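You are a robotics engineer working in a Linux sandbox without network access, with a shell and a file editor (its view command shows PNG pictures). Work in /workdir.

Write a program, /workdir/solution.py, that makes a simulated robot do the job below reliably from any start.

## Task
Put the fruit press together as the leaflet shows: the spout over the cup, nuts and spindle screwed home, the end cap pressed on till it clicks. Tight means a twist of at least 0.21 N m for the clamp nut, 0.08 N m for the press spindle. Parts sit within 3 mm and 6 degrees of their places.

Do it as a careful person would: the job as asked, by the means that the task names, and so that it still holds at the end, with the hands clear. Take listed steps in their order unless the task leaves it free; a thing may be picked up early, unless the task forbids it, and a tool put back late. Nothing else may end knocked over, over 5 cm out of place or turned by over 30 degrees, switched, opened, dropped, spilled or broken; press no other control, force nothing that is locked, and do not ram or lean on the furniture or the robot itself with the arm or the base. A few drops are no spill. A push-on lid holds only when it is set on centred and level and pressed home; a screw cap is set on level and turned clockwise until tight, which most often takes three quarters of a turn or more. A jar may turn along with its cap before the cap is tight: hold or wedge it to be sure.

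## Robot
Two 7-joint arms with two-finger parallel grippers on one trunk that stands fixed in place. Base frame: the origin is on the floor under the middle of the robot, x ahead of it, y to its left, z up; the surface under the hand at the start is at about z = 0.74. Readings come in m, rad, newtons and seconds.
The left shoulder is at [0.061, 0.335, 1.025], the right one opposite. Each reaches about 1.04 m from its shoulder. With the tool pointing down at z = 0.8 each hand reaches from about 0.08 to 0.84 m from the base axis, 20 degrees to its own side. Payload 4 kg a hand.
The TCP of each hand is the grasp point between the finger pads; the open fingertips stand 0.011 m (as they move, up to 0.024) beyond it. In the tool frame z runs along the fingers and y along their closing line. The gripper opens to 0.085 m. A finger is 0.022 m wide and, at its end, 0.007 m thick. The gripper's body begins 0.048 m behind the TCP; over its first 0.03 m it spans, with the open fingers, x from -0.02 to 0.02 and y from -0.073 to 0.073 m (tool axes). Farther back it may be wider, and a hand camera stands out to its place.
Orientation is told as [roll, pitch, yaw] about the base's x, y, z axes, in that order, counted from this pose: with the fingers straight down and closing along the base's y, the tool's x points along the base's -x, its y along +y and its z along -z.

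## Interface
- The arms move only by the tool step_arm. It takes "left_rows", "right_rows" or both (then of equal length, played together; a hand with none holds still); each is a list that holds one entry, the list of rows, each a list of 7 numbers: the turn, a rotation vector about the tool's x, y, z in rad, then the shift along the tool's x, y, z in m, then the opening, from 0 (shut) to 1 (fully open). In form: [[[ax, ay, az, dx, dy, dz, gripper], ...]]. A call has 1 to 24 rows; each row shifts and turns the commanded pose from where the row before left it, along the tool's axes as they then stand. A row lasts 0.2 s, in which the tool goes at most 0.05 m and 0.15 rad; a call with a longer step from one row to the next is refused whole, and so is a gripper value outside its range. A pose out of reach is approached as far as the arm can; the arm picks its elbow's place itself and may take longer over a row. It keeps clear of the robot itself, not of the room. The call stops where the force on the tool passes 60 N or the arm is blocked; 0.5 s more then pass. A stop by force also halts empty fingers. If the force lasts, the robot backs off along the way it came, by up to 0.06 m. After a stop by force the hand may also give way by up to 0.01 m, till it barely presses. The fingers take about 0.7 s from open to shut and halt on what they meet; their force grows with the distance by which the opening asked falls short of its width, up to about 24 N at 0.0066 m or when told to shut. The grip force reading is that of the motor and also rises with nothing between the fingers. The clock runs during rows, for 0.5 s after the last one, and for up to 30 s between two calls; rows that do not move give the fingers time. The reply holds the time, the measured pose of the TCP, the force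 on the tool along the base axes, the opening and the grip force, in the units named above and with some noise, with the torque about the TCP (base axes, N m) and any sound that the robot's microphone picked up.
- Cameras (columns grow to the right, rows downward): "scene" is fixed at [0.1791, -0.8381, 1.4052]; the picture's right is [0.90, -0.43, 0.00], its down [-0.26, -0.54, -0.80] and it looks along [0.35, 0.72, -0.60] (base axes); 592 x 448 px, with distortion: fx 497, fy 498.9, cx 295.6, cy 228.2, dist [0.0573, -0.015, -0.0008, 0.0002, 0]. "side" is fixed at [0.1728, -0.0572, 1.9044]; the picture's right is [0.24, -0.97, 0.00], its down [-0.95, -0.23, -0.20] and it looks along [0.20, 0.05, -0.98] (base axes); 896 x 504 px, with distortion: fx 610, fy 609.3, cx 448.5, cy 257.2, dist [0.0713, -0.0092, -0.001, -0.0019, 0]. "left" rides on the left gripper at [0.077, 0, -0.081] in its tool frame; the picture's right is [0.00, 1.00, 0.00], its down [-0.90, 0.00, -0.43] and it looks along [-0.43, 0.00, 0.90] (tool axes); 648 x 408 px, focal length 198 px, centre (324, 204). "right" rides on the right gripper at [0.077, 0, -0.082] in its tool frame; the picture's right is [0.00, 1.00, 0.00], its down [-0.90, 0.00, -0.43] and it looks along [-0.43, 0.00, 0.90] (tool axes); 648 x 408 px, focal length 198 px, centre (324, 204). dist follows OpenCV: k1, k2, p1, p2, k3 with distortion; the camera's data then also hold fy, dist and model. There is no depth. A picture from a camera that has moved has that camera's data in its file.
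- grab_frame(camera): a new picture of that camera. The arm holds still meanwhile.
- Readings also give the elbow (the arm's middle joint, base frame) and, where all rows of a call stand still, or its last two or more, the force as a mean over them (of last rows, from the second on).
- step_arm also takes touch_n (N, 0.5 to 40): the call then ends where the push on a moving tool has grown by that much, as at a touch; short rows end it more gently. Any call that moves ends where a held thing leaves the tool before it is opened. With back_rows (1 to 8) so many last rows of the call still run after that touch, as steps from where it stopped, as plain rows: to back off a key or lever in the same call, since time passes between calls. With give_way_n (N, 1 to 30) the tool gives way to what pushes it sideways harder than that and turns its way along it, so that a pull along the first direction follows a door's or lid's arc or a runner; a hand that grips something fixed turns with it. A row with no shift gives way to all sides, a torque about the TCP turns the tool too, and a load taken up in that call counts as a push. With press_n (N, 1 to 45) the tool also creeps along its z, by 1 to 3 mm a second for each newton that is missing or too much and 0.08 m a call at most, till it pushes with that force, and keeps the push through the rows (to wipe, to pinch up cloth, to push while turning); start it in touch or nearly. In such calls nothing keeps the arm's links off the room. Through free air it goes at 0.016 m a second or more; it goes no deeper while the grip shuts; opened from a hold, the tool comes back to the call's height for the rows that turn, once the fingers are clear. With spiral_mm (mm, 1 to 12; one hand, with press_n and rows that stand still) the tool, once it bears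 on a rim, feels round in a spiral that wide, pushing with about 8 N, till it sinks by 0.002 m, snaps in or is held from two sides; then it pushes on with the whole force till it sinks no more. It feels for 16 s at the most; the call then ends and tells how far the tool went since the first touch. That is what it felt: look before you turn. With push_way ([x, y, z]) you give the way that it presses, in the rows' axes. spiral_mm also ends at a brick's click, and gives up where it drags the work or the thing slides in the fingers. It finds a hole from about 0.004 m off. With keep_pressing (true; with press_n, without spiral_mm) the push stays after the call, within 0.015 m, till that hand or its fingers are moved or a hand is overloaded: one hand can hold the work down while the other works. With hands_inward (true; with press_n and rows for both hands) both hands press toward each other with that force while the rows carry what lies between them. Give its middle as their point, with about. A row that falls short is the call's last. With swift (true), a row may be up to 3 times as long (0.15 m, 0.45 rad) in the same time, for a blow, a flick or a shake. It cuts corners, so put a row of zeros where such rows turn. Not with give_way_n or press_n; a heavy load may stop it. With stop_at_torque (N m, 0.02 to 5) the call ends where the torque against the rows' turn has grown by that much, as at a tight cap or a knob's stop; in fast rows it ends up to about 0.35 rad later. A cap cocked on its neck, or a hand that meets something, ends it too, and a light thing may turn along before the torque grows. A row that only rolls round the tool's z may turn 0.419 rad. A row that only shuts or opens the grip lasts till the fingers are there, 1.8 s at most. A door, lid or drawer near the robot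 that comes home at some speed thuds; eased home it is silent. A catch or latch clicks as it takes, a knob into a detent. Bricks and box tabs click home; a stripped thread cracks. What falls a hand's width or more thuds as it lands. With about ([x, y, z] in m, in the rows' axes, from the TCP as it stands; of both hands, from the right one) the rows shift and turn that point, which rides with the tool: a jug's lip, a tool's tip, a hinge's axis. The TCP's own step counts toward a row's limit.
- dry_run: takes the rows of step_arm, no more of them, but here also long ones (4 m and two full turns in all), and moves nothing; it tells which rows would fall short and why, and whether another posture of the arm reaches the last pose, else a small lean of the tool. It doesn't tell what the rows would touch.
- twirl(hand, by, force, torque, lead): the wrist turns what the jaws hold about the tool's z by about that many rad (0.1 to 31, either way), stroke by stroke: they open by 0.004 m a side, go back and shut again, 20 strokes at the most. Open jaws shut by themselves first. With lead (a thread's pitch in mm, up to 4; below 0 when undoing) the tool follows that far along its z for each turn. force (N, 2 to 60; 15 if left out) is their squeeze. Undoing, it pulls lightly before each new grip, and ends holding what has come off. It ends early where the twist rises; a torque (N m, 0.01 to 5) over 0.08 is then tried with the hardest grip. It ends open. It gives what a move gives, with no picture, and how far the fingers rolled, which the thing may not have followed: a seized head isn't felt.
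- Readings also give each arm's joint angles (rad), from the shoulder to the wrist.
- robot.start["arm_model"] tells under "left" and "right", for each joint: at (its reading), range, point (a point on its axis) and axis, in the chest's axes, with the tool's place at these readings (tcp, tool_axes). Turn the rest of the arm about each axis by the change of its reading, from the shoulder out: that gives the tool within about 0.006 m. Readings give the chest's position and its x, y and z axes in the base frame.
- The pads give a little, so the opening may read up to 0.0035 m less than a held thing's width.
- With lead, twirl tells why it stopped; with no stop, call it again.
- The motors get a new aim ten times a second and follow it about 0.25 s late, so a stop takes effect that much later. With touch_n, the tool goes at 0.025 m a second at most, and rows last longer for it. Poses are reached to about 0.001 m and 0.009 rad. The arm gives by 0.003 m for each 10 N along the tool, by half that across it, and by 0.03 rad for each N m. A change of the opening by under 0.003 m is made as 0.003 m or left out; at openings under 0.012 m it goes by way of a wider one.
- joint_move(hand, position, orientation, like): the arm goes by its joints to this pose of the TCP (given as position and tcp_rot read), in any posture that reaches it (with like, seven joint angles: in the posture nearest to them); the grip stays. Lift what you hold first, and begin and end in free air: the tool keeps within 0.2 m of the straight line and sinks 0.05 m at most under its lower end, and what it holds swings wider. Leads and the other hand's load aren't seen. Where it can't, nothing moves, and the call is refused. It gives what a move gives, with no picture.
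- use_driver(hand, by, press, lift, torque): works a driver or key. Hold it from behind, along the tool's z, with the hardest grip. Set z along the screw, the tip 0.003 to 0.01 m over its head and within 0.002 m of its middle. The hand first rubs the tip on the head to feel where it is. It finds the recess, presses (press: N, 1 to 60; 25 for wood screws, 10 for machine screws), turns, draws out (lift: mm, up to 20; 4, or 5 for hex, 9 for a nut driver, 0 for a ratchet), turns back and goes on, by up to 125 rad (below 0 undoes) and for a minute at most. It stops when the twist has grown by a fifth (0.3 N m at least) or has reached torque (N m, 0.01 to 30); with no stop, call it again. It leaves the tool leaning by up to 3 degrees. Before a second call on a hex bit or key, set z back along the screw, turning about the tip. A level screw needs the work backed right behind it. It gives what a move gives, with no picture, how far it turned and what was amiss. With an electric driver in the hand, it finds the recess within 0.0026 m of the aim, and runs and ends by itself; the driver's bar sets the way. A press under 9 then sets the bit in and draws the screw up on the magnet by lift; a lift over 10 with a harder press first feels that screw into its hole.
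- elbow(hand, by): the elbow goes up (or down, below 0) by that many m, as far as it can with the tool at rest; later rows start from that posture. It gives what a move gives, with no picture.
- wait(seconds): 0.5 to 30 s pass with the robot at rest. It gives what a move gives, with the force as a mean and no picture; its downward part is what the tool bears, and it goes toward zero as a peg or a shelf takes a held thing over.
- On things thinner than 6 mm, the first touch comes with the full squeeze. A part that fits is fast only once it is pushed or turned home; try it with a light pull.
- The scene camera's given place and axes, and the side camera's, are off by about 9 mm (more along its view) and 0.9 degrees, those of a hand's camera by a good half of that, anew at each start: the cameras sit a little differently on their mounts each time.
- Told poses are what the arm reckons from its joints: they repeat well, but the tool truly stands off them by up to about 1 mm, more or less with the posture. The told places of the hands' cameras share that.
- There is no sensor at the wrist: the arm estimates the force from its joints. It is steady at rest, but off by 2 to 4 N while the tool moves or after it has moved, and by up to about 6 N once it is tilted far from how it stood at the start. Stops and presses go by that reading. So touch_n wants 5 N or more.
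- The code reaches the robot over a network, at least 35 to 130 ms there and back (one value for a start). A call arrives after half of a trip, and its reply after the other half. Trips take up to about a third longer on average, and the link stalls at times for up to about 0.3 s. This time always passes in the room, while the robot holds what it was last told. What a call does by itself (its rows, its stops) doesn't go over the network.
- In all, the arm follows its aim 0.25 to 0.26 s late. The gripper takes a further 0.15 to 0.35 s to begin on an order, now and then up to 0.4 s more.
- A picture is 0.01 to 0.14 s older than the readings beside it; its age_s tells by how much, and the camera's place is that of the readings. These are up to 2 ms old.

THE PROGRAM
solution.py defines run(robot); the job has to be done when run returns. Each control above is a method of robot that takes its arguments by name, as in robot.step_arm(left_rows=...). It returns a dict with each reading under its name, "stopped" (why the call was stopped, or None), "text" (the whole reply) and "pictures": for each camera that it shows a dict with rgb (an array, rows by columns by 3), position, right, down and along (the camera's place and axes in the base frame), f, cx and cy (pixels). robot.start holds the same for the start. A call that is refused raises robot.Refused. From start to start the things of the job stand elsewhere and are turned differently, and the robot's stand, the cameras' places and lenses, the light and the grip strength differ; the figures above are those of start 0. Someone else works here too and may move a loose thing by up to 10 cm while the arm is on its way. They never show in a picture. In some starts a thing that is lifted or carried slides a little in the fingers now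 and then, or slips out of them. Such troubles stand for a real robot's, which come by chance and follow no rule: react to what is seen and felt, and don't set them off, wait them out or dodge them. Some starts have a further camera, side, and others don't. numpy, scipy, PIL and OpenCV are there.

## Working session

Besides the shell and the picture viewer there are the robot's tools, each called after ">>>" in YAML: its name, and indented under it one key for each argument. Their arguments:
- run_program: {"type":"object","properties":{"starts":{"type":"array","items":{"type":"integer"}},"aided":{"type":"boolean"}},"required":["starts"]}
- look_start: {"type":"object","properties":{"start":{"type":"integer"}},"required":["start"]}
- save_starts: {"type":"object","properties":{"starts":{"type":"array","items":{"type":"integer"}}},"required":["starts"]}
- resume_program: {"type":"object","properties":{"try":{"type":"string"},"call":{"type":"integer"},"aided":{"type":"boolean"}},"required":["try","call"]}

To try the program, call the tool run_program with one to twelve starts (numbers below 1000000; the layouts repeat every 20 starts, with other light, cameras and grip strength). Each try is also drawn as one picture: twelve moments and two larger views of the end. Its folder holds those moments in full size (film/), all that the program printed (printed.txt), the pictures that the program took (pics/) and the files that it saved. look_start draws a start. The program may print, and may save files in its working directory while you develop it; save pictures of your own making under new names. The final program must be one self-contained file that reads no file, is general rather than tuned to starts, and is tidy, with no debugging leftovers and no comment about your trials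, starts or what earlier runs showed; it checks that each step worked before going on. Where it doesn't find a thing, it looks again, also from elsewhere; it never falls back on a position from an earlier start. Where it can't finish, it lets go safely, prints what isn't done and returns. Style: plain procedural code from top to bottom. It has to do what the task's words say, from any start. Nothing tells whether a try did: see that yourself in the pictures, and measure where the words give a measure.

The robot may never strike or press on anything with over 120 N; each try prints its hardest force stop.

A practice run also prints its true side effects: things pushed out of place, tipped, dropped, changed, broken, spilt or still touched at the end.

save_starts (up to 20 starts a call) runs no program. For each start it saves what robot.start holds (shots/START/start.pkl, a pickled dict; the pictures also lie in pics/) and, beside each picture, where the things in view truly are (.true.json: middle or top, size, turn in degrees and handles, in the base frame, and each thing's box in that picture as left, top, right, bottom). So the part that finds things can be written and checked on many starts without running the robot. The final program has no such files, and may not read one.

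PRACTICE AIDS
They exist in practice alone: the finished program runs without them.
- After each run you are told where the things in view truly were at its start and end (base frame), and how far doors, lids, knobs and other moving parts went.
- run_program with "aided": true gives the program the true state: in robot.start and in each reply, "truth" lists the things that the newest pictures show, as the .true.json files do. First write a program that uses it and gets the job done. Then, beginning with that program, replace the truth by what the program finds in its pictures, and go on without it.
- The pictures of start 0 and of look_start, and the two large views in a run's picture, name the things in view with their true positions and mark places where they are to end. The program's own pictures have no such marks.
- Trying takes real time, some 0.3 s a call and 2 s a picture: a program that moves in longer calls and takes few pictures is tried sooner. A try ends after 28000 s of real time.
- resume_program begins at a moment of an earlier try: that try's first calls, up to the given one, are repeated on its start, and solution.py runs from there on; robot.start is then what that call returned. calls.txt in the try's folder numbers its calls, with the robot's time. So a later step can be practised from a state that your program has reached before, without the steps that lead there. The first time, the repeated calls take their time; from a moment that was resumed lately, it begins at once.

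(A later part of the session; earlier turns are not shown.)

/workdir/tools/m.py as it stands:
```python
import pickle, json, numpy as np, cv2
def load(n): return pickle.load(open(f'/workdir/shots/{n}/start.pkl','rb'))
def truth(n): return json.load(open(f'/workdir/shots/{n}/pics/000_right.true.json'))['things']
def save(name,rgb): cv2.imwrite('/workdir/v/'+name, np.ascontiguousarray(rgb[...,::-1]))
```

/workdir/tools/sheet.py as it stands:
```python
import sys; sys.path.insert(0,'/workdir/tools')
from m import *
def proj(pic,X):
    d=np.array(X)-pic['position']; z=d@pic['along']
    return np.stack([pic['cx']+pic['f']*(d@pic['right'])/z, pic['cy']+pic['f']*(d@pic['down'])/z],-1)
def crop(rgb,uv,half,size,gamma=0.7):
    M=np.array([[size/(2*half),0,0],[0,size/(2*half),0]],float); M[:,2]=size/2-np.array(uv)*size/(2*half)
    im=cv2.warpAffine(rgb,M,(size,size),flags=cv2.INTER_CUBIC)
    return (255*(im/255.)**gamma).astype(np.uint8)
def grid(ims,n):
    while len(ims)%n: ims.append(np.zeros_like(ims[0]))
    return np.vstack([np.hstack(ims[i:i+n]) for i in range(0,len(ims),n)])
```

View /workdir/v/a.png

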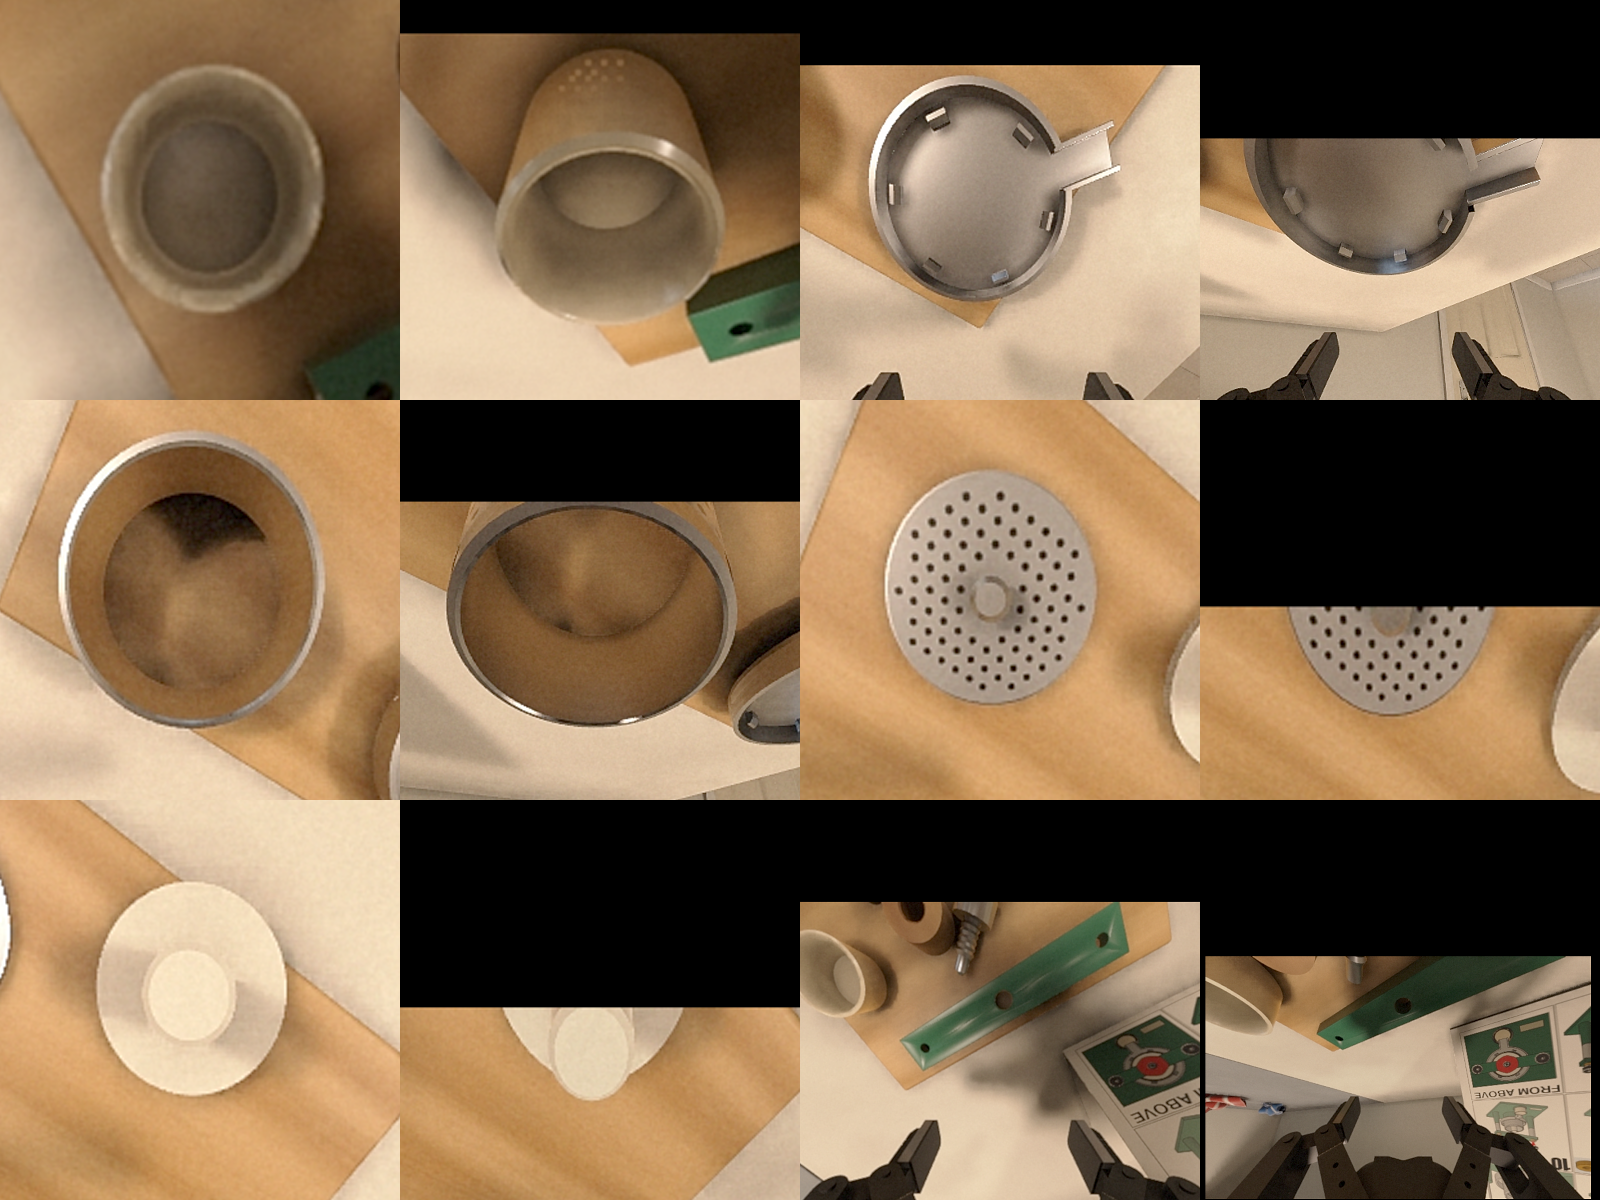

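View /workdir/v/b.png

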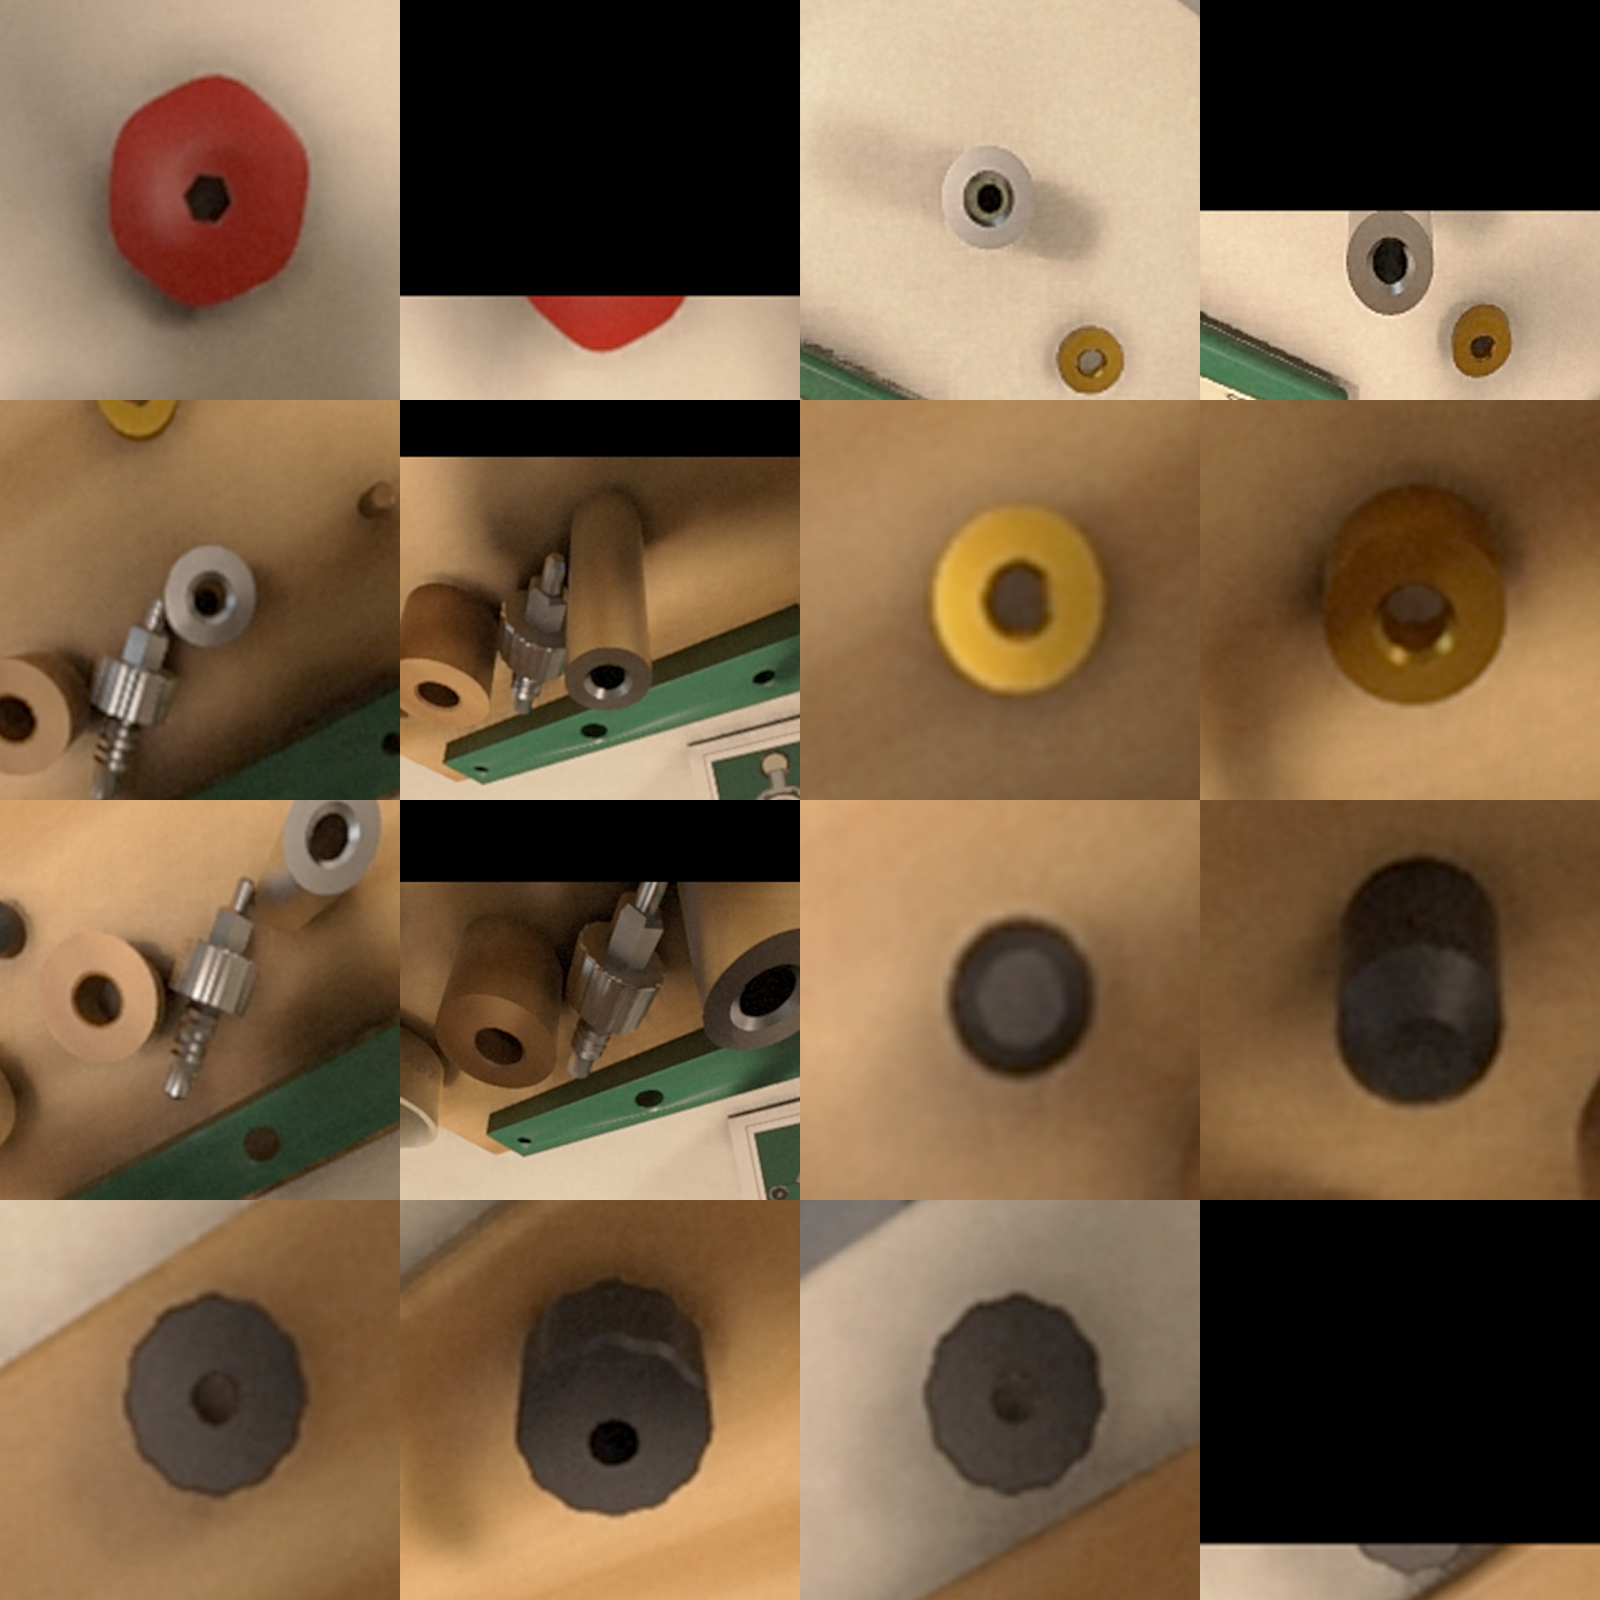

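```bash
cd /workdir; cat > tools/explore_lib.py <<'EOF'
import numpy as np, cv2, pickle, os, time
from scipy.spatial.transform import Rotation as Rot
R0 = np.diag([-1., 1., -1.])
def rpy2R(r): return Rot.from_euler('xyz', r).as_matrix() @ R0
def Rv(v): return Rot.from_rotvec(v).as_matrix()
def Rz(a): return Rv([0,0,a])
def ori(yaw, tilt=(0,0)): return Rv([tilt[0],tilt[1],0]) @ Rz(yaw) @ R0
class S: pass
def init(robot):
    S.robot = robot; S.last = robot.start; S.grip = {'left':1.,'right':1.}; S.pics=[]; S.log=[]
def pose(h): return np.array(S.last[h+'_position']), rpy2R(S.last[h+'_tcp_rot'])
def split(h,R):
    a=-R[:,2]; ax=np.cross([0,0,1.],a); s=np.linalg.norm(ax)
    tilt=ax/s*np.arctan2(s,a[2]) if s>1e-9 else np.zeros(3)
    M=Rv(-tilt)@R@R0; yaw=np.arctan2(M[1,0],M[0,0])
    guess=2.5-S.last[h+'_joint angles'][6]
    return guess+(yaw-guess+np.pi)%(2*np.pi)-np.pi, tilt[:2]
def call(name, **k):
    r = getattr(S.robot, name)(**k)
    if 'left_position' in r:
        S.last = r; S.log.append({a:b for a,b in r.items() if a not in('pictures','truth')})
    return r
def rows_to(h,p1,yaw,tilt,g,step=0.045):
    p0,Ra=pose(h); y0,t0=split(h,Ra)
    if yaw is None: yaw=y0
    t1=np.array(tilt,float)
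    n=int(max(1,np.ceil(np.linalg.norm(p1-p0)/step),np.ceil((abs(yaw-y0)+np.linalg.norm(t1-t0))/0.14)))
    rows=[];R=Ra
    for i in range(1,n+1):
        Rn=ori(y0+(yaw-y0)*i/n,t0+(t1-t0)*i/n)
        rows.append([float(x) for x in [*Rot.from_matrix(R.T@Rn).as_rotvec(),*(R.T@((p1-p0)/n)),g]]); R=Rn
    return rows,R
def move(h, p, yaw=None, tilt=(0,0), g=None, step=0.045, quiet=False, **k):
    if g is not None: S.grip[h]=g
    p=np.array(p,float)
    rows,R = rows_to(h,p,yaw,tilt,S.grip[h],step)
    for i in range(0,len(rows),24):
        r = call('step_arm', **{h+'_rows':[rows[i:i+24]]}, **k)
        if r['stopped']: break
    p1,R1 = pose(h)
    if not quiet: print('move',h,np.round(p,4),'err',np.round((p1-p)*1e3,1),np.round(Rot.from_matrix(R1@R.T).as_rotvec()*1e3),'F',r[h+'_ft_force'],'w',r[h+'_gripper_width'],'q7',r[h+'_joint angles'][6],r['stopped'],'t',r['t'])
    return r
def snap(h, tag=''):
    r = call('grab_frame', camera=h)
    pic = r['pictures'][h]
    S.pics.append(dict(tag=tag, hand=h, pic=pic, pose=pose(h) if h in('left','right') else None, truth=r.get('truth'), width=S.last.get(h+'_gripper_width')))
    return r
def dump(): pickle.dump(S.pics, open('pics.pkl','wb')); pickle.dump(S.log, open('log.pkl','wb'))
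def things(r,name): return [t for t in r['truth'] if t['name']==name]
EOF
cat tools/explore_lib.py > solution.py; cat >> solution.py <<'EOF'
def run(robot):
    init(robot); t0=time.time()
    move('left', [0.30,0.55,1.10], 0)
    h='right'; P=[0.45,-0.1,1.0]
    move(h,P,0)
    for i in range(2):
        r=call('step_arm',right_rows=[[[0,0,0,0,0,0,1]]]); print('zero',r['right_position'],r['right_tcp_rot'],r['right_ft_force'])
    r=call('wait',seconds=1); print('wait',r['right_position'],r['right_tcp_rot'],r['right_ft_force'])
    for i in range(3): move(h,P,0)
    for i in range(6):
        r=call('step_arm',right_rows=[[[0,0,0,0.0003,0,0,1]]]); print('small',r['right_position'],r['right_tcp_rot'],r['right_ft_force'])
    for i in range(4):
        r=call('step_arm',right_rows=[[[0,0,0.003,0,0,0,1]]]); print('rot',r['right_position'],r['right_tcp_rot'],r['right_ft_force'])
    for h,s in (('right',-1),('left',1)):
        y=0.144+s*0.12
        for p,yaw,tilt in [([0.45,y+s*0.25,1.0],0,(0,0)),([0.45,y,1.0],0,(0,0)),([0.45,y,1.0],1.57,(0,0)),([0.45,y,1.0],3.14,(0,0)),([0.45,y,1.0],4.71,(0,0)),
                           ([0.45,y,1.0],3.14,(0,-0.5)),([0.42,y,1.0],1.57,(0,-0.4)),([0.42,y,1.0],1.57,(-s*0.4,0)),([0.45,y,1.0],0,(-s*0.4,0)),([0.45,y,1.0],0,(0,-0.5)),([0.35,y,1.0],0,(0,0)),([0.33,0.144,0.87],0,(0,0)),([0.36,0.144,0.87],0,(0,-0.6)),([0.33,0.144,1.0],0,(0,0))]:
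            move(h,p,yaw,tilt); call('wait',seconds=0.5); snap(h,'cal')
        move(h,[0.30,s*0.55,1.10],0)
    dump(); print('real',time.time()-t0)
EOF
```

```text
(no output)
```

>>> run_program:
  starts: [2]

```text
start 2: the program ran to its end; ended at 119 s after 104 calls; force stops 0; side effects: none; picture: runs/004_start2/film.png
truly, at the start (base frame, m): press base middle [0.443, 0.144, 0.837], turned -89.0 degrees; juice cup middle [0.438, -0.242, 0.768], turned 90.0 degrees; juice tray middle [0.473, 0.58, 0.764], turned -130.0 degrees; press basket middle [0.498, 0.413, 0.777], turned 113.0 degrees; strainer disc middle [0.334, 0.417, 0.76], turned 86.0 degrees; plunger middle [0.309, 0.525, 0.785], turned 7.0 degrees; yoke bar middle [0.51, -0.14, 0.758], turned -90.0 degrees; hand wheel middle [0.385, -0.366, 0.746], turned 174.0 degrees; spacer sleeve middle [0.272, 0.226, 0.77], turned -11.0 degrees; thick washer middle [0.301, 0.285, 0.744], turned 169.0 degrees; spacer sleeve middle [0.438, -0.095, 0.78], turned 90.0 degrees; thick washer middle [0.378, -0.086, 0.754], turned 81.0 degrees; press spindle middle [0.454, -0.135, 0.764], turned -49.0 degrees; end cap middle [0.399, -0.189, 0.759], turned 35.0 degrees; clamp nut middle [0.283, -0.167, 0.759], turned 170.0 degrees; clamp nut middle [0.235, -0.229, 0.749], turned 14.0 degrees
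truly, at the end (base frame, m): press base middle [0.443, 0.144, 0.837], turned -89.0 degrees; juice cup middle [0.438, -0.242, 0.768], turned 90.0 degrees; juice tray middle [0.473, 0.58, 0.764], turned -130.0 degrees; press basket middle [0.498, 0.413, 0.777], turned 113.0 degrees; strainer disc middle [0.334, 0.417, 0.76], turned 86.0 degrees; plunger middle [0.309, 0.525, 0.785], turned 7.0 degrees; yoke bar middle [0.51, -0.14, 0.758], turned -90.0 degrees; hand wheel middle [0.385, -0.366, 0.746], turned 174.0 degrees; spacer sleeve middle [0.272, 0.226, 0.77], turned -11.0 degrees; thick washer middle [0.301, 0.285, 0.744], turned 169.0 degrees; spacer sleeve middle [0.438, -0.095, 0.78], turned 90.0 degrees; thick washer middle [0.378, -0.086, 0.754], turned 81.0 degrees; press spindle middle [0.454, -0.135, 0.764], turned -49.0 degrees; end cap middle [0.399, -0.189, 0.759], turned 35.0 degrees; clamp nut middle [0.283, -0.167, 0.759], turned 170.0 degrees; clamp nut middle [0.235, -0.229, 0.749], turned 14.0 degrees
5  0.024 1.   ] err [ 0.6  0.  -0.2] [-2.  0. -1.] F [2.3, -0.3, -1.5] w 0.085 q7 1.656 None t 42.0
move right [0.45  0.024 1.   ] err [-0.2 -0.2  0.1] [-2.  2.  4.] F [0.6, 1.1, 0.5] w 0.085 q7 1.347 None t 44.8
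move right [0.35  0.024 1.   ] err [0.  0.6 0.4] [-2. -2. -5.] F [0.4, -0.9, 0.9] w 0.085 q7 1.445 None t 47.4
move right [0.33  0.144 0.87 ] err [-0.4  0.1  0. ] [-7.  2. -4.] F [0.6, -0.5, 3.0] w 0.085 q7 1.346 None t 49.9
move right [0.36  0.144 0.87 ] err [0.6 0.  0.5] [ 3. -2.  0.] F [-1.6, 0.3, -0.5] w 0.085 q7 0.908 None t 52.7
move right [0.33  0.144 1.   ] err [ 0.  -0.1  0.2] [2. 0. 3.] F [0.3, -1.0, -0.3] w 0.085 q7 1.477 None t 55.5
move right [ 0.3  -0.55  1.1 ] err [2.  0.8 0.6] [ 0. -2.  3.] F [-1.6, 1.7, 1.0] w 0.085 q7 2.676 None t 61.2
move left [0.45  0.514 1.   ] err [ 0.3 -0.7 -0.4] [0. 0. 0.] F [-1.2, -0.2, 0.7] w 0.085 q7 2.754 None t 63.0
move left [0.45  0.264 1.   ] err [-1.4  1.2 -0.4] [-2.  1.  0.] F [0.5, -0.5, 0.7] w 0.085 q7 2.227 None t 66.7
move left [0.45  0.264 1.   ] err [ 0.1 -0.5 -0.5] [ 0.  4. -1.] F [-0.9, -1.1, 1.7] w 0.085 q7 0.972 None t 70.9
move left [0.45  0.264 1.   ] err [-0.4 -0.4 -0.3] [3. 1. 5.] F [0.1, -0.2, 0.1] w 0.085 q7 -0.401 None t 75.0
move left [0.45  0.264 1.   ] err [-0.4 -0.3 -0.2] [ 3. -0.  4.] F [-0.6, 0.0, 1.2] w 0.085 q7 -1.854 None t 79.2
move left [0.45  0.264 1.   ] err [ 0.3  0.7 -0.1] [-1. -5. -6.] F [-1.4, -1.4, 1.0] w 0.085 q7 -0.405 None t 84.0
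move left [0.42  0.264 1.   ] err [ 0.5 -0.5 -0.4] [ 2. -0. -4.] F [-1.9, -1.8, 0.3] w 0.085 q7 1.243 None t 88.3
move left [0.42  0.264 1.   ] err [-0.4 -1.8 -0.9] [-0.  0.  6.] F [-1.1, -1.7, -0.1] w 0.085 q7 1.85 None t 91.8
move left [0.45  0.264 1.   ] err [-0.6 -0.3  1. ] [-0.  0. -5.] F [-0.5, -1.1, -0.6] w 0.085 q7 3.06 None t 96.0
move left [0.45  0.264 1.   ] err [ 0.2  0.8 -0.7] [ 2. -3.  3.] F [-1.8, -1.3, 0.9] w 0.085 q7 2.738 None t 98.8
move left [0.35  0.264 1.   ] err [ 0.2 -0.1  0.6] [5. 0. 2.] F [-0.2, 0.4, -0.5] w 0.085 q7 2.773 None t 101.7
move left [0.33  0.144 0.87 ] err [ 0.3 -0.3  1. ] [ 2. -1.  2.] F [-0.5, -0.8, 0.2] w 0.085 q7 1.986 None t 105.0
move left [0.36  0.144 0.87 ] err [ 0.   0.2 -0.6] [-6.  2.  0.] F [-2.1, -1.0, 0.6] w 0.085 q7 0.576 None t 108.4
move left [0.33  0.144 1.   ] err [-0.1 -0.6  0.2] [-2. -5. -9.] F [-0.1, -0.1, 0.1] w 0.085 q7 2.297 None t 112.4
move left [0.3  0.55 1.1 ] err [-1.6 -0.9  1. ] [ 2.  2. -0.] F [0.1, -1.0, -0.1] w 0.085 q7 3.063 None t 118.8
real 102.53034377098083
```

```bash
cd /workdir; cat $(ls -d runs/* | tail -1)/printed.txt
```

```text
move left [0.3  0.55 1.1 ] err [ 0.7 -0.6 -0.3] [ 0. -2.  0.] F [-0.7, -1.2, 0.3] w 0.085 q7 2.927 None t 3.0
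move right [ 0.45 -0.1   1.  ] err [-0.4 -0.3  0.4] [ 0. -2.  0.] F [2.0, 1.1, 2.0] w 0.085 q7 2.351 None t 4.1
zero [0.4501, -0.1003, 1.0002] [0.0, 0.0, 0.0] [2.0, 1.0, 1.9]
zero [0.4501, -0.1004, 1.0002] [0.0, 0.0, 0.0] [2.0, 1.1, 1.9]
wait [0.4501, -0.1003, 1.0002] [0.0, 0.0, 0.0] [2.0, 1.1, 1.9]
move right [ 0.45 -0.1   1.  ] err [0.1 0.7 0.6] [0. 0. 0.] F [0.6, 1.0, 0.2] w 0.085 q7 2.349 None t 8.1
move right [ 0.45 -0.1   1.  ] err [ 0.3 -0.4 -0.8] [0. 0. 0.] F [0.1, 1.4, 2.0] w 0.085 q7 2.351 None t 8.8
move right [ 0.45 -0.1   1.  ] err [-1.1 -0.3  0.5] [0. 0. 0.] F [0.3, -0.4, 1.6] w 0.085 q7 2.351 None t 9.6
small [0.449, -0.1002, 1.0002] [0.0, 0.0, 0.0] [0.4, -0.3, 1.5]
small [0.449, -0.1002, 1.0003] [0.0, 0.0, 0.0] [0.3, -0.3, 1.5]
small [0.449, -0.1002, 1.0003] [0.0, 0.0, 0.0] [0.4, -0.4, 1.6]
small [0.448, -0.1006, 1.0005] [0.0, 0.0, 0.0] [0.4, -0.3, 1.1]
small [0.448, -0.1006, 1.0004] [0.0, 0.0, 0.0] [0.3, -0.2, 1.1]
small [0.448, -0.1006, 1.0004] [0.0, 0.0, 0.0] [0.4, -0.3, 1.1]
rot [0.448, -0.1006, 1.0004] [0.0, 0.0, 0.0] [0.4, -0.3, 1.1]
rot [0.448, -0.1005, 1.0003] [0.0, 0.0, -0.009] [0.4, 0.9, -0.1]
rot [0.448, -0.1005, 1.0005] [0.0, 0.0, -0.009] [0.4, 0.8, -0.1]
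rot [0.448, -0.1005, 1.0004] [0.0, 0.0, -0.009] [0.4, 0.8, -0.1]
move right [ 0.45  -0.226  1.   ] err [-1.1  0.2  0. ] [ 4. -0. -9.] F [0.6, 1.4, 0.0] w 0.085 q7 2.656 None t 18.7
move right [0.45  0.024 1.   ] err [ 1.1  0.3 -0.3] [-4.  0. -2.] F [-0.4, 0.2, 0.8] w 0.085 q7 2.136 None t 21.6
move right [0.45  0.024 1.   ] err [-1.5 -0.5  0.1] [  0.   0. -76.] F [1.0, 0.5, 0.3] w 0.085 q7 3.06 None t 26.2
move right [0.45  0.024 1.   ] err [-3.  -0.3  0.3] [   -0.    -0. -1637.] F [-1.2, 0.8, 1.1] w 0.085 q7 3.063 None t 28.2
move right [0.45  0.024 1.   ] err [-4.4  0.1 -0.8] [ -11.    0. 3083.] F [1.0, -0.4, 1.4] w 0.085 q7 3.061 None t 30.2
move right [0.45  0.024 1.   ] err [-5.1 -1.1 -0.8] [  418.   373. -1581.] F [2.1, -0.2, 0.6] w 0.085 q7 3.061 None t 32.1
move right [0.42  0.024 1.   ] err [0.  0.2 0.1] [2. 6. 1.] F [1.4, 0.8, 0.3] w 0.085 q7 2.861 None t 34.9
move right [0.42  0.024 1.   ] err [ 0.4 -0.3  0.8] [ 3. -3. -6.] F [0.7, 0.5, -0.5] w 0.085 q7 3.033 None t 37.7
move right [0.45  0.024 1.   ] err [ 0.6  0.  -0.2] [-2.  0. -1.] F [2.3, -0.3, -1.5] w 0.085 q7 1.656 None t 42.0
move right [0.45  0.024 1.   ] err [-0.2 -0.2  0.1] [-2.  2.  4.] F [0.6, 1.1, 0.5] w 0.085 q7 1.347 None t 44.8
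move right [0.35  0.024 1.   ] err [0.  0.6 0.4] [-2. -2. -5.] F [0.4, -0.9, 0.9] w 0.085 q7 1.445 None t 47.4
move right [0.33  0.144 0.87 ] err [-0.4  0.1  0. ] [-7.  2. -4.] F [0.6, -0.5, 3.0] w 0.085 q7 1.346 None t 49.9
move right [0.36  0.144 0.87 ] err [0.6 0.  0.5] [ 3. -2.  0.] F [-1.6, 0.3, -0.5] w 0.085 q7 0.908 None t 52.7
move right [0.33  0.144 1.   ] err [ 0.  -0.1  0.2] [2. 0. 3.] F [0.3, -1.0, -0.3] w 0.085 q7 1.477 None t 55.5
move right [ 0.3  -0.55  1.1 ] err [2.  0.8 0.6] [ 0. -2.  3.] F [-1.6, 1.7, 1.0] w 0.085 q7 2.676 None t 61.2
move left [0.45  0.514 1.   ] err [ 0.3 -0.7 -0.4] [0. 0. 0.] F [-1.2, -0.2, 0.7] w 0.085 q7 2.754 None t 63.0
move left [0.45  0.264 1.   ] err [-1.4  1.2 -0.4] [-2.  1.  0.] F [0.5, -0.5, 0.7] w 0.085 q7 2.227 None t 66.7
move left [0.45  0.264 1.   ] err [ 0.1 -0.5 -0.5] [ 0.  4. -1.] F [-0.9, -1.1, 1.7] w 0.085 q7 0.972 None t 70.9
move left [0.45  0.264 1.   ] err [-0.4 -0.4 -0.3] [3. 1. 5.] F [0.1, -0.2, 0.1] w 0.085 q7 -0.401 None t 75.0
move left [0.45  0.264 1.   ] err [-0.4 -0.3 -0.2] [ 3. -0.  4.] F [-0.6, 0.0, 1.2] w 0.085 q7 -1.854 None t 79.2
move left [0.45  0.264 1.   ] err [ 0.3  0.7 -0.1] [-1. -5. -6.] F [-1.4, -1.4, 1.0] w 0.085 q7 -0.405 None t 84.0
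move left [0.42  0.264 1.   ] err [ 0.5 -0.5 -0.4] [ 2. -0. -4.] F [-1.9, -1.8, 0.3] w 0.085 q7 1.243 None t 88.3
move left [0.42  0.264 1.   ] err [-0.4 -1.8 -0.9] [-0.  0.  6.] F [-1.1, -1.7, -0.1] w 0.085 q7 1.85 None t 91.8
move left [0.45  0.264 1.   ] err [-0.6 -0.3  1. ] [-0.  0. -5.] F [-0.5, -1.1, -0.6] w 0.085 q7 3.06 None t 96.0
move left [0.45  0.264 1.   ] err [ 0.2  0.8 -0.7] [ 2. -3.  3.] F [-1.8, -1.3, 0.9] w 0.085 q7 2.738 None t 98.8
move left [0.35  0.264 1.   ] err [ 0.2 -0.1  0.6] [5. 0. 2.] F [-0.2, 0.4, -0.5] w 0.085 q7 2.773 None t 101.7
move left [0.33  0.144 0.87 ] err [ 0.3 -0.3  1. ] [ 2. -1.  2.] F [-0.5, -0.8, 0.2] w 0.085 q7 1.986 None t 105.0
move left [0.36  0.144 0.87 ] err [ 0.   0.2 -0.6] [-6.  2.  0.] F [-2.1, -1.0, 0.6] w 0.085 q7 0.576 None t 108.4
move left [0.33  0.144 1.   ] err [-0.1 -0.6  0.2] [-2. -5. -9.] F [-0.1, -0.1, 0.1] w 0.085 q7 2.297 None t 112.4
move left [0.3  0.55 1.1 ] err [-1.6 -0.9  1. ] [ 2.  2. -0.] F [0.1, -1.0, -0.1] w 0.085 q7 3.063 None t 118.8
real 102.53034377098083
```

```bash
cd /workdir; cat > /tmp/s.py <<'EOF'
import sys; sys.path.insert(0,'/workdir/tools')
from sheet import *
P=pickle.load(open('runs/004_start2/pics.pkl','rb'))
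ims=[p['pic']['rgb'] for p in P]
save('a.png',grid([ims[i] for i in (14,15,16,17,19,21,25,26,12)],3))
for p in P[:3]+P[14:17]:
    pic=p['pic']; t,R=p['pose']; C=np.stack([pic['right'],pic['down'],pic['along']],1)
    print(np.round(R.T@(pic['position']-t),5), np.round(R.T@C,4).tolist(), pic['f'], pic['position'],pic['right'])
EOF
python3 /tmp/s.py
```

```text
[ 0.0767  -0.00064 -0.0815 ] [[-0.001, -0.9024, -0.4309], [1.0, -0.001, -0.0002], [-0.0002, -0.4309, 0.9024]] 198.4 [ 0.3724 -0.2263  1.0813] [0.001  1.     0.0022]
[ 0.0768  -0.00074 -0.0816 ] [[-0.0012, -0.9023, -0.4311], [1.0, -0.0009, -0.0006], [0.0002, -0.4311, 0.9023]] 198.4 [0.3743 0.0229 1.0809] [0.0012 1.     0.0018]
[ 7.743e-02 -4.000e-05 -8.150e-02] [[-0.0016, -0.9026, -0.4305], [1.0, -0.0008, -0.0021], [0.0016, -0.4306, 0.9025]] 198.4 [ 0.4423 -0.0535  1.0819] [-0.9969  0.0783 -0.0016]
[ 0.07618 -0.00076 -0.08212] [[-0.001, -0.9025, -0.4308], [1.0, -0.0019, 0.0015], [-0.0022, -0.4308, 0.9025]] 198.4 [0.3743 0.5137 1.0818] [1.e-03 1.e+00 2.e-04]
[ 0.07628 -0.0003  -0.08252] [[-0.0012, -0.9024, -0.4308], [1.0, -0.0011, -0.0004], [-0.0001, -0.4308, 0.9024]] 198.4 [0.3724 0.2649 1.0822] [1.2e-03 1.0e+00 1.0e-04]
[ 0.07726 -0.00085 -0.08225] [[-0.0009, -0.9019, -0.432], [1.0, -0.0011, 0.0001], [-0.0005, -0.4319, 0.9018]] 198.4 [0.4507 0.1871 1.0819] [-1.      0.0047  0.0035]
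```

View /workdir/v/a.png

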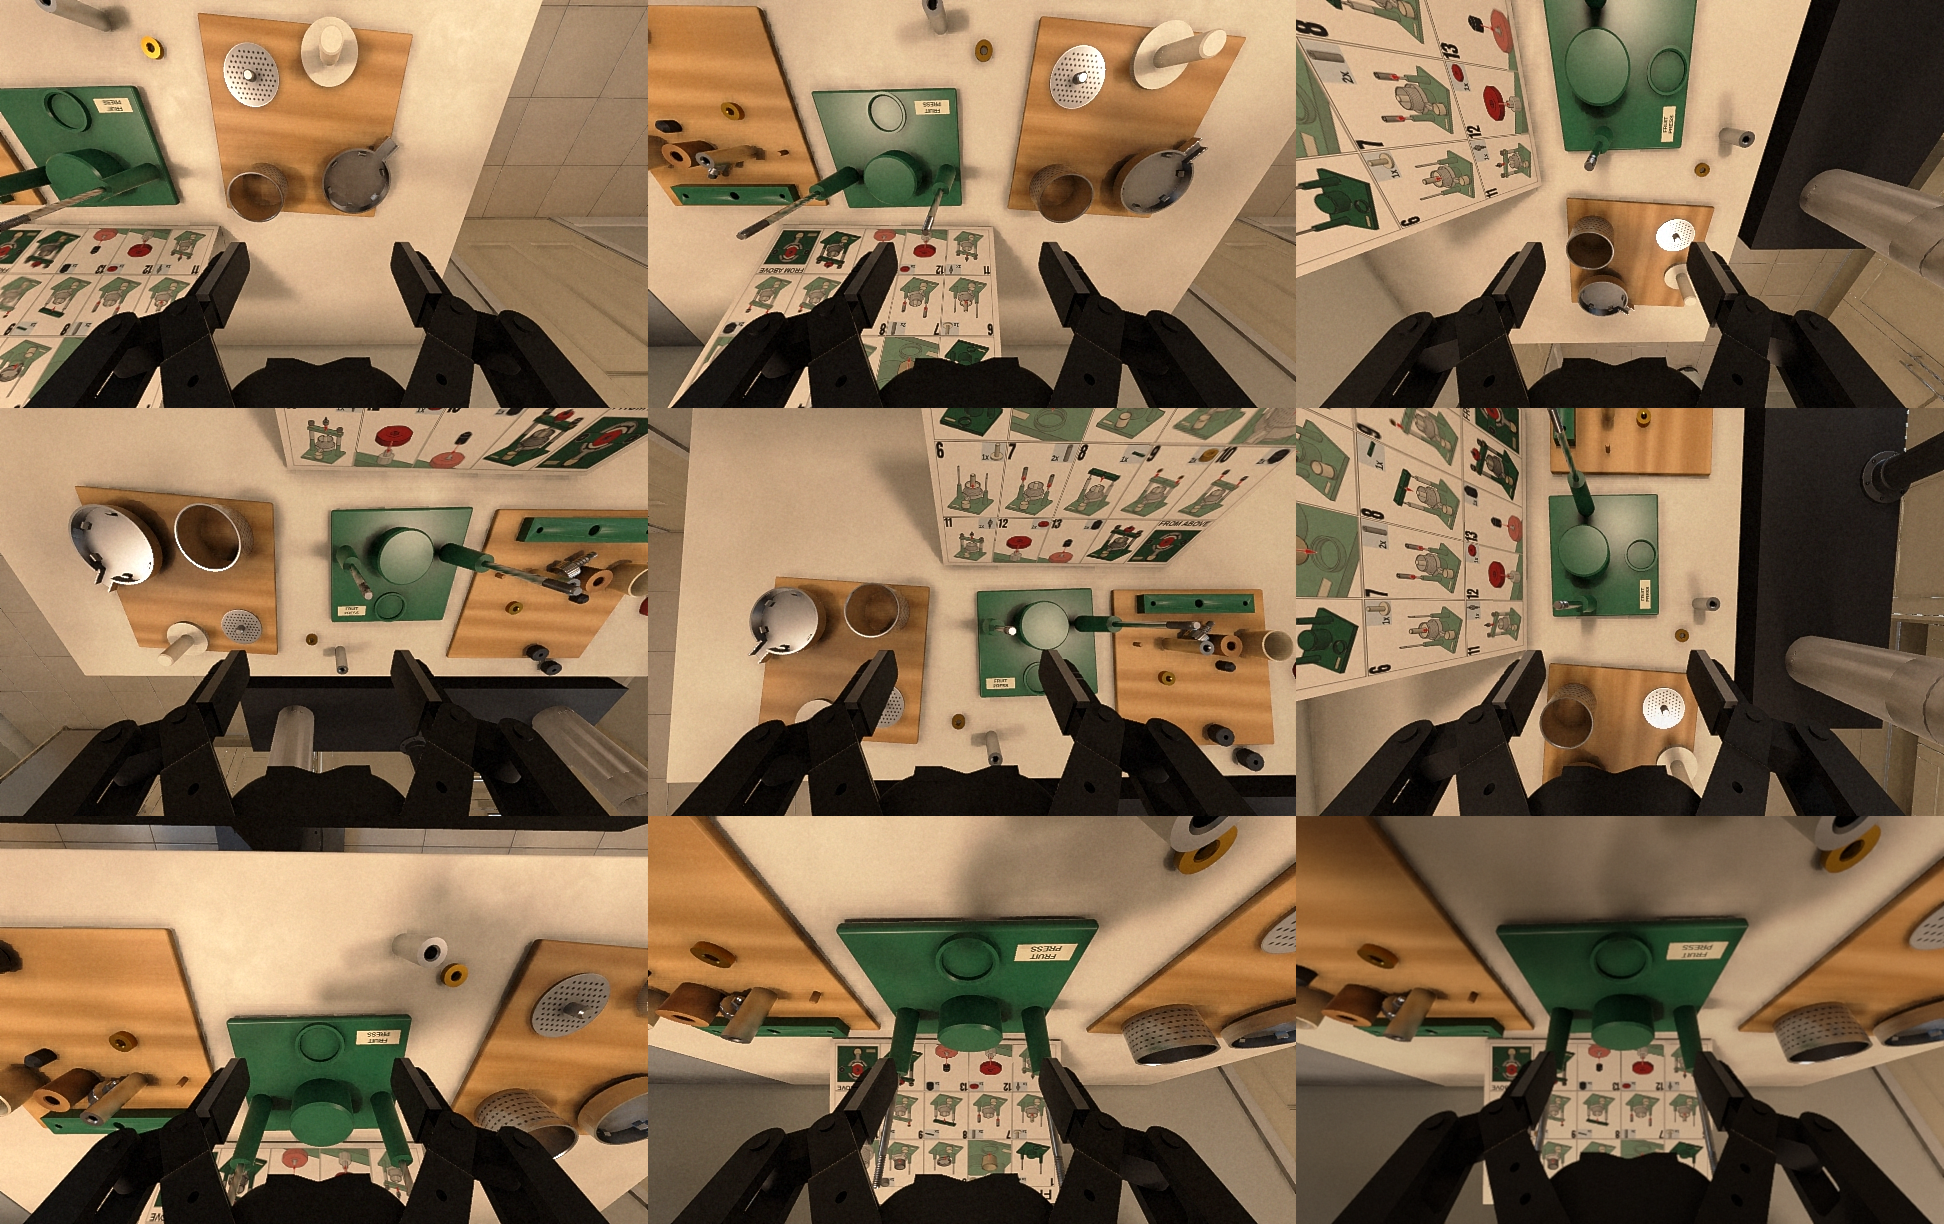

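```bash
cd /workdir; cat > /tmp/s.py <<'EOF'
import sys; sys.path.insert(0,'/workdir/tools')
from sheet import *
from scipy.spatial.transform import Rotation as Rot
np.set_printoptions(suppress=True,linewidth=200)
P=pickle.load(open('runs/004_start2/pics.pkl','rb'))
a=np.arcsin(0.4308)
C0=np.array([[0,-np.cos(a),-np.sin(a)],[1,0,0],[0,-np.sin(a),np.cos(a)]])
for p in P:
    pic=p['pic']; t,R=p['pose']; C=np.stack([pic['right'],pic['down'],pic['along']],1)
    Rc=Rot.from_matrix(C@C0.T).as_matrix()
    d=pic['position']-t-Rc@np.array([0.077,0,-0.082])
    print(p['hand'],t,'base',np.round(d*1e3,2),'tool',np.round(Rc.T@d*1e3,2),'rot tool',np.round(Rot.from_matrix(R.T@Rc).as_rotvec()*1e3,1),'base',np.round(Rot.from_matrix(Rc@R.T).as_rotvec()*1e3,1))
EOF
python3 /tmp/s.py
```

```text
right [ 0.4491 -0.2255  0.9998] base [ 0.31 -0.7  -0.49] tool [-0.31 -0.7   0.49] rot tool [-0.2 -0.1  1. ] base [ 0.2 -0.1 -1. ]
right [0.4511 0.0238 0.9993] base [ 0.23 -0.84 -0.37] tool [-0.23 -0.84  0.37] rot tool [ 0.2 -0.3  1.2] base [-0.2 -0.3 -1.2]
right [0.4482 0.0237 1.0004] base [ 0.26 -0.47 -0.52] tool [ 0.45 -0.29  0.52] rot tool [1.6 0.3 1.6] base [-0.4 -1.5 -1.6]
right [0.4471 0.0237 1.0003] base [ 0.05 -0.53 -0.63] tool [ 0.52 -0.08  0.63] rot tool [1.3 0.4 1.7] base [-0.5 -1.2 -1.7]
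right [0.4457 0.0241 0.9991] base [ 0.46 -0.86 -0.47] tool [ 0.83 -0.51  0.47] rot tool [-0.5 -0.3  1.9] base [ 0.4  0.5 -1.9]
right [0.4449 0.0229 0.9992] base [ 0.22 -0.68 -0.9 ] tool [ 0.67 -0.24  0.9 ] rot tool [-0.7  0.8  1.2] base [-0.7  0.8 -1.3]
right [0.4195 0.0246 1.    ] base [ 0.79 -0.83 -0.65] tool [ 0.83 -0.48  0.91] rot tool [1.5 1.  1.1] base [-0.5 -1.5 -1.4]
right [0.4202 0.0238 1.0004] base [ 0.44 -0.29 -0.51] tool [ 0.47 -0.44  0.36] rot tool [0.7 0.8 1.1] base [-0.8 -0.2 -1.3]
right [0.4506 0.0242 0.9996] base [ 0.26 -0.33 -0.35] tool [-0.26 -0.45  0.19] rot tool [-1.4  0.1  0.1] base [ 1.4  0.1 -0. ]
right [0.4497 0.0237 1.0002] base [ 0.62 -0.69 -0.74] tool [-0.19 -0.69  0.95] rot tool [-1.3  0.8  1.5] base [ 1.9  0.8 -0.7]
right [0.3502 0.0247 1.0002] base [ 0.12 -0.69 -0.88] tool [-0.12 -0.69  0.88] rot tool [-1.3 -1.   0.4] base [ 1.3 -1.  -0.4]
right [0.3296 0.1438 0.8702] base [ 0.24 -0.77 -0.55] tool [-0.25 -0.77  0.55] rot tool [-1.6  0.7  1.3] base [ 1.6  0.7 -1.3]
right [0.3601 0.1443 0.87  ] base [ 0.46 -0.54 -0.35] tool [-0.18 -0.54  0.55] rot tool [-0.1 -0.4  1.3] base [ 0.8 -0.4 -1. ]
right [0.3298 0.1439 1.    ] base [ 0.5  -0.69 -0.81] tool [-0.49 -0.69  0.81] rot tool [-1.4 -0.4  0.7] base [ 1.4 -0.4 -0.7]
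left [0.4504 0.5143 0.9996] base [ 0.82 -0.66  0.12] tool [-0.82 -0.66 -0.12] rot tool [-2.2  0.   1. ] base [ 2.2  0.  -1. ]
left [0.4486 0.2652 0.9996] base [ 0.72 -0.38  0.53] tool [-0.72 -0.38 -0.53] rot tool [-0.1 -0.   1.2] base [ 0.1 -0.  -1.2]
left [0.4499 0.2642 0.9995] base [ 0.87 -0.16  0.35] tool [ 0.15 -0.87 -0.35] rot tool [-0.5 -1.3  0.9] base [ 1.3  0.5 -0.9]
left [0.4498 0.2638 0.9994] base [ 0.75 -0.1   0.14] tool [ 0.75  0.1  -0.14] rot tool [2.1 0.4 1.4] base [ 2.1 -0.4 -1.4]
left [0.4497 0.2639 0.9997] base [ 0.76 -0.4   0.32] tool [-0.39  0.77 -0.32] rot tool [-1.3  1.9  1.7] base [ 1.9 -1.3 -1.7]
left [0.4502 0.2648 0.9997] base [ 0.63 -0.44  0.1 ] tool [0.6  0.44 0.22] rot tool [0.1 0.5 1.5] base [ 0.8 -0.5 -1.2]
left [0.4206 0.2638 0.9997] base [ 0.52 -0.35  0.29] tool [ 0.35 -0.59 -0.06] rot tool [ 0.3 -0.8  0.4] base [ 0.9 -0.3 -0. ]
left [0.4196 0.2623 0.9993] base [ 0.44 -0.31  0.59] tool [ 0.51 -0.44 -0.42] rot tool [ 0.2 -0.   0.4] base [ 0.  -0.3 -0.3]
left [0.4492 0.2638 1.0007] base [ 0.55 -0.58  0.32] tool [-0.55 -0.65 -0.08] rot tool [-2.1  0.7  1.1] base [ 2.1  0.2 -1.3]
left [0.4503 0.2649 0.9994] base [ 0.66 -0.48  0.56] tool [-0.85 -0.48 -0.18] rot tool [-0.   1.   1.3] base [ 0.6  1.  -1.1]
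left [0.3501 0.2639 1.0005] base [ 0.6  -0.35  0.41] tool [-0.6  -0.35 -0.41] rot tool [-1.7 -0.8  0. ] base [ 1.7 -0.8 -0. ]
left [0.3303 0.1437 0.8709] base [ 0.34 -0.31  0.53] tool [-0.34 -0.31 -0.53] rot tool [-1.2 -0.7  0.4] base [ 1.2 -0.7 -0.4]
left [0.36   0.1443 0.8694] base [ 0.93 -0.28  0.52] tool [-1.06 -0.28  0.1 ] rot tool [ 0.5 -0.2  2.2] base [ 0.8 -0.2 -2.1]
left [0.3297 0.1441 1.0004] base [ 0.76 -0.14  0.04] tool [-0.76 -0.13 -0.03] rot tool [-1.5 -0.7  0.9] base [ 1.5 -0.7 -0.9]
```

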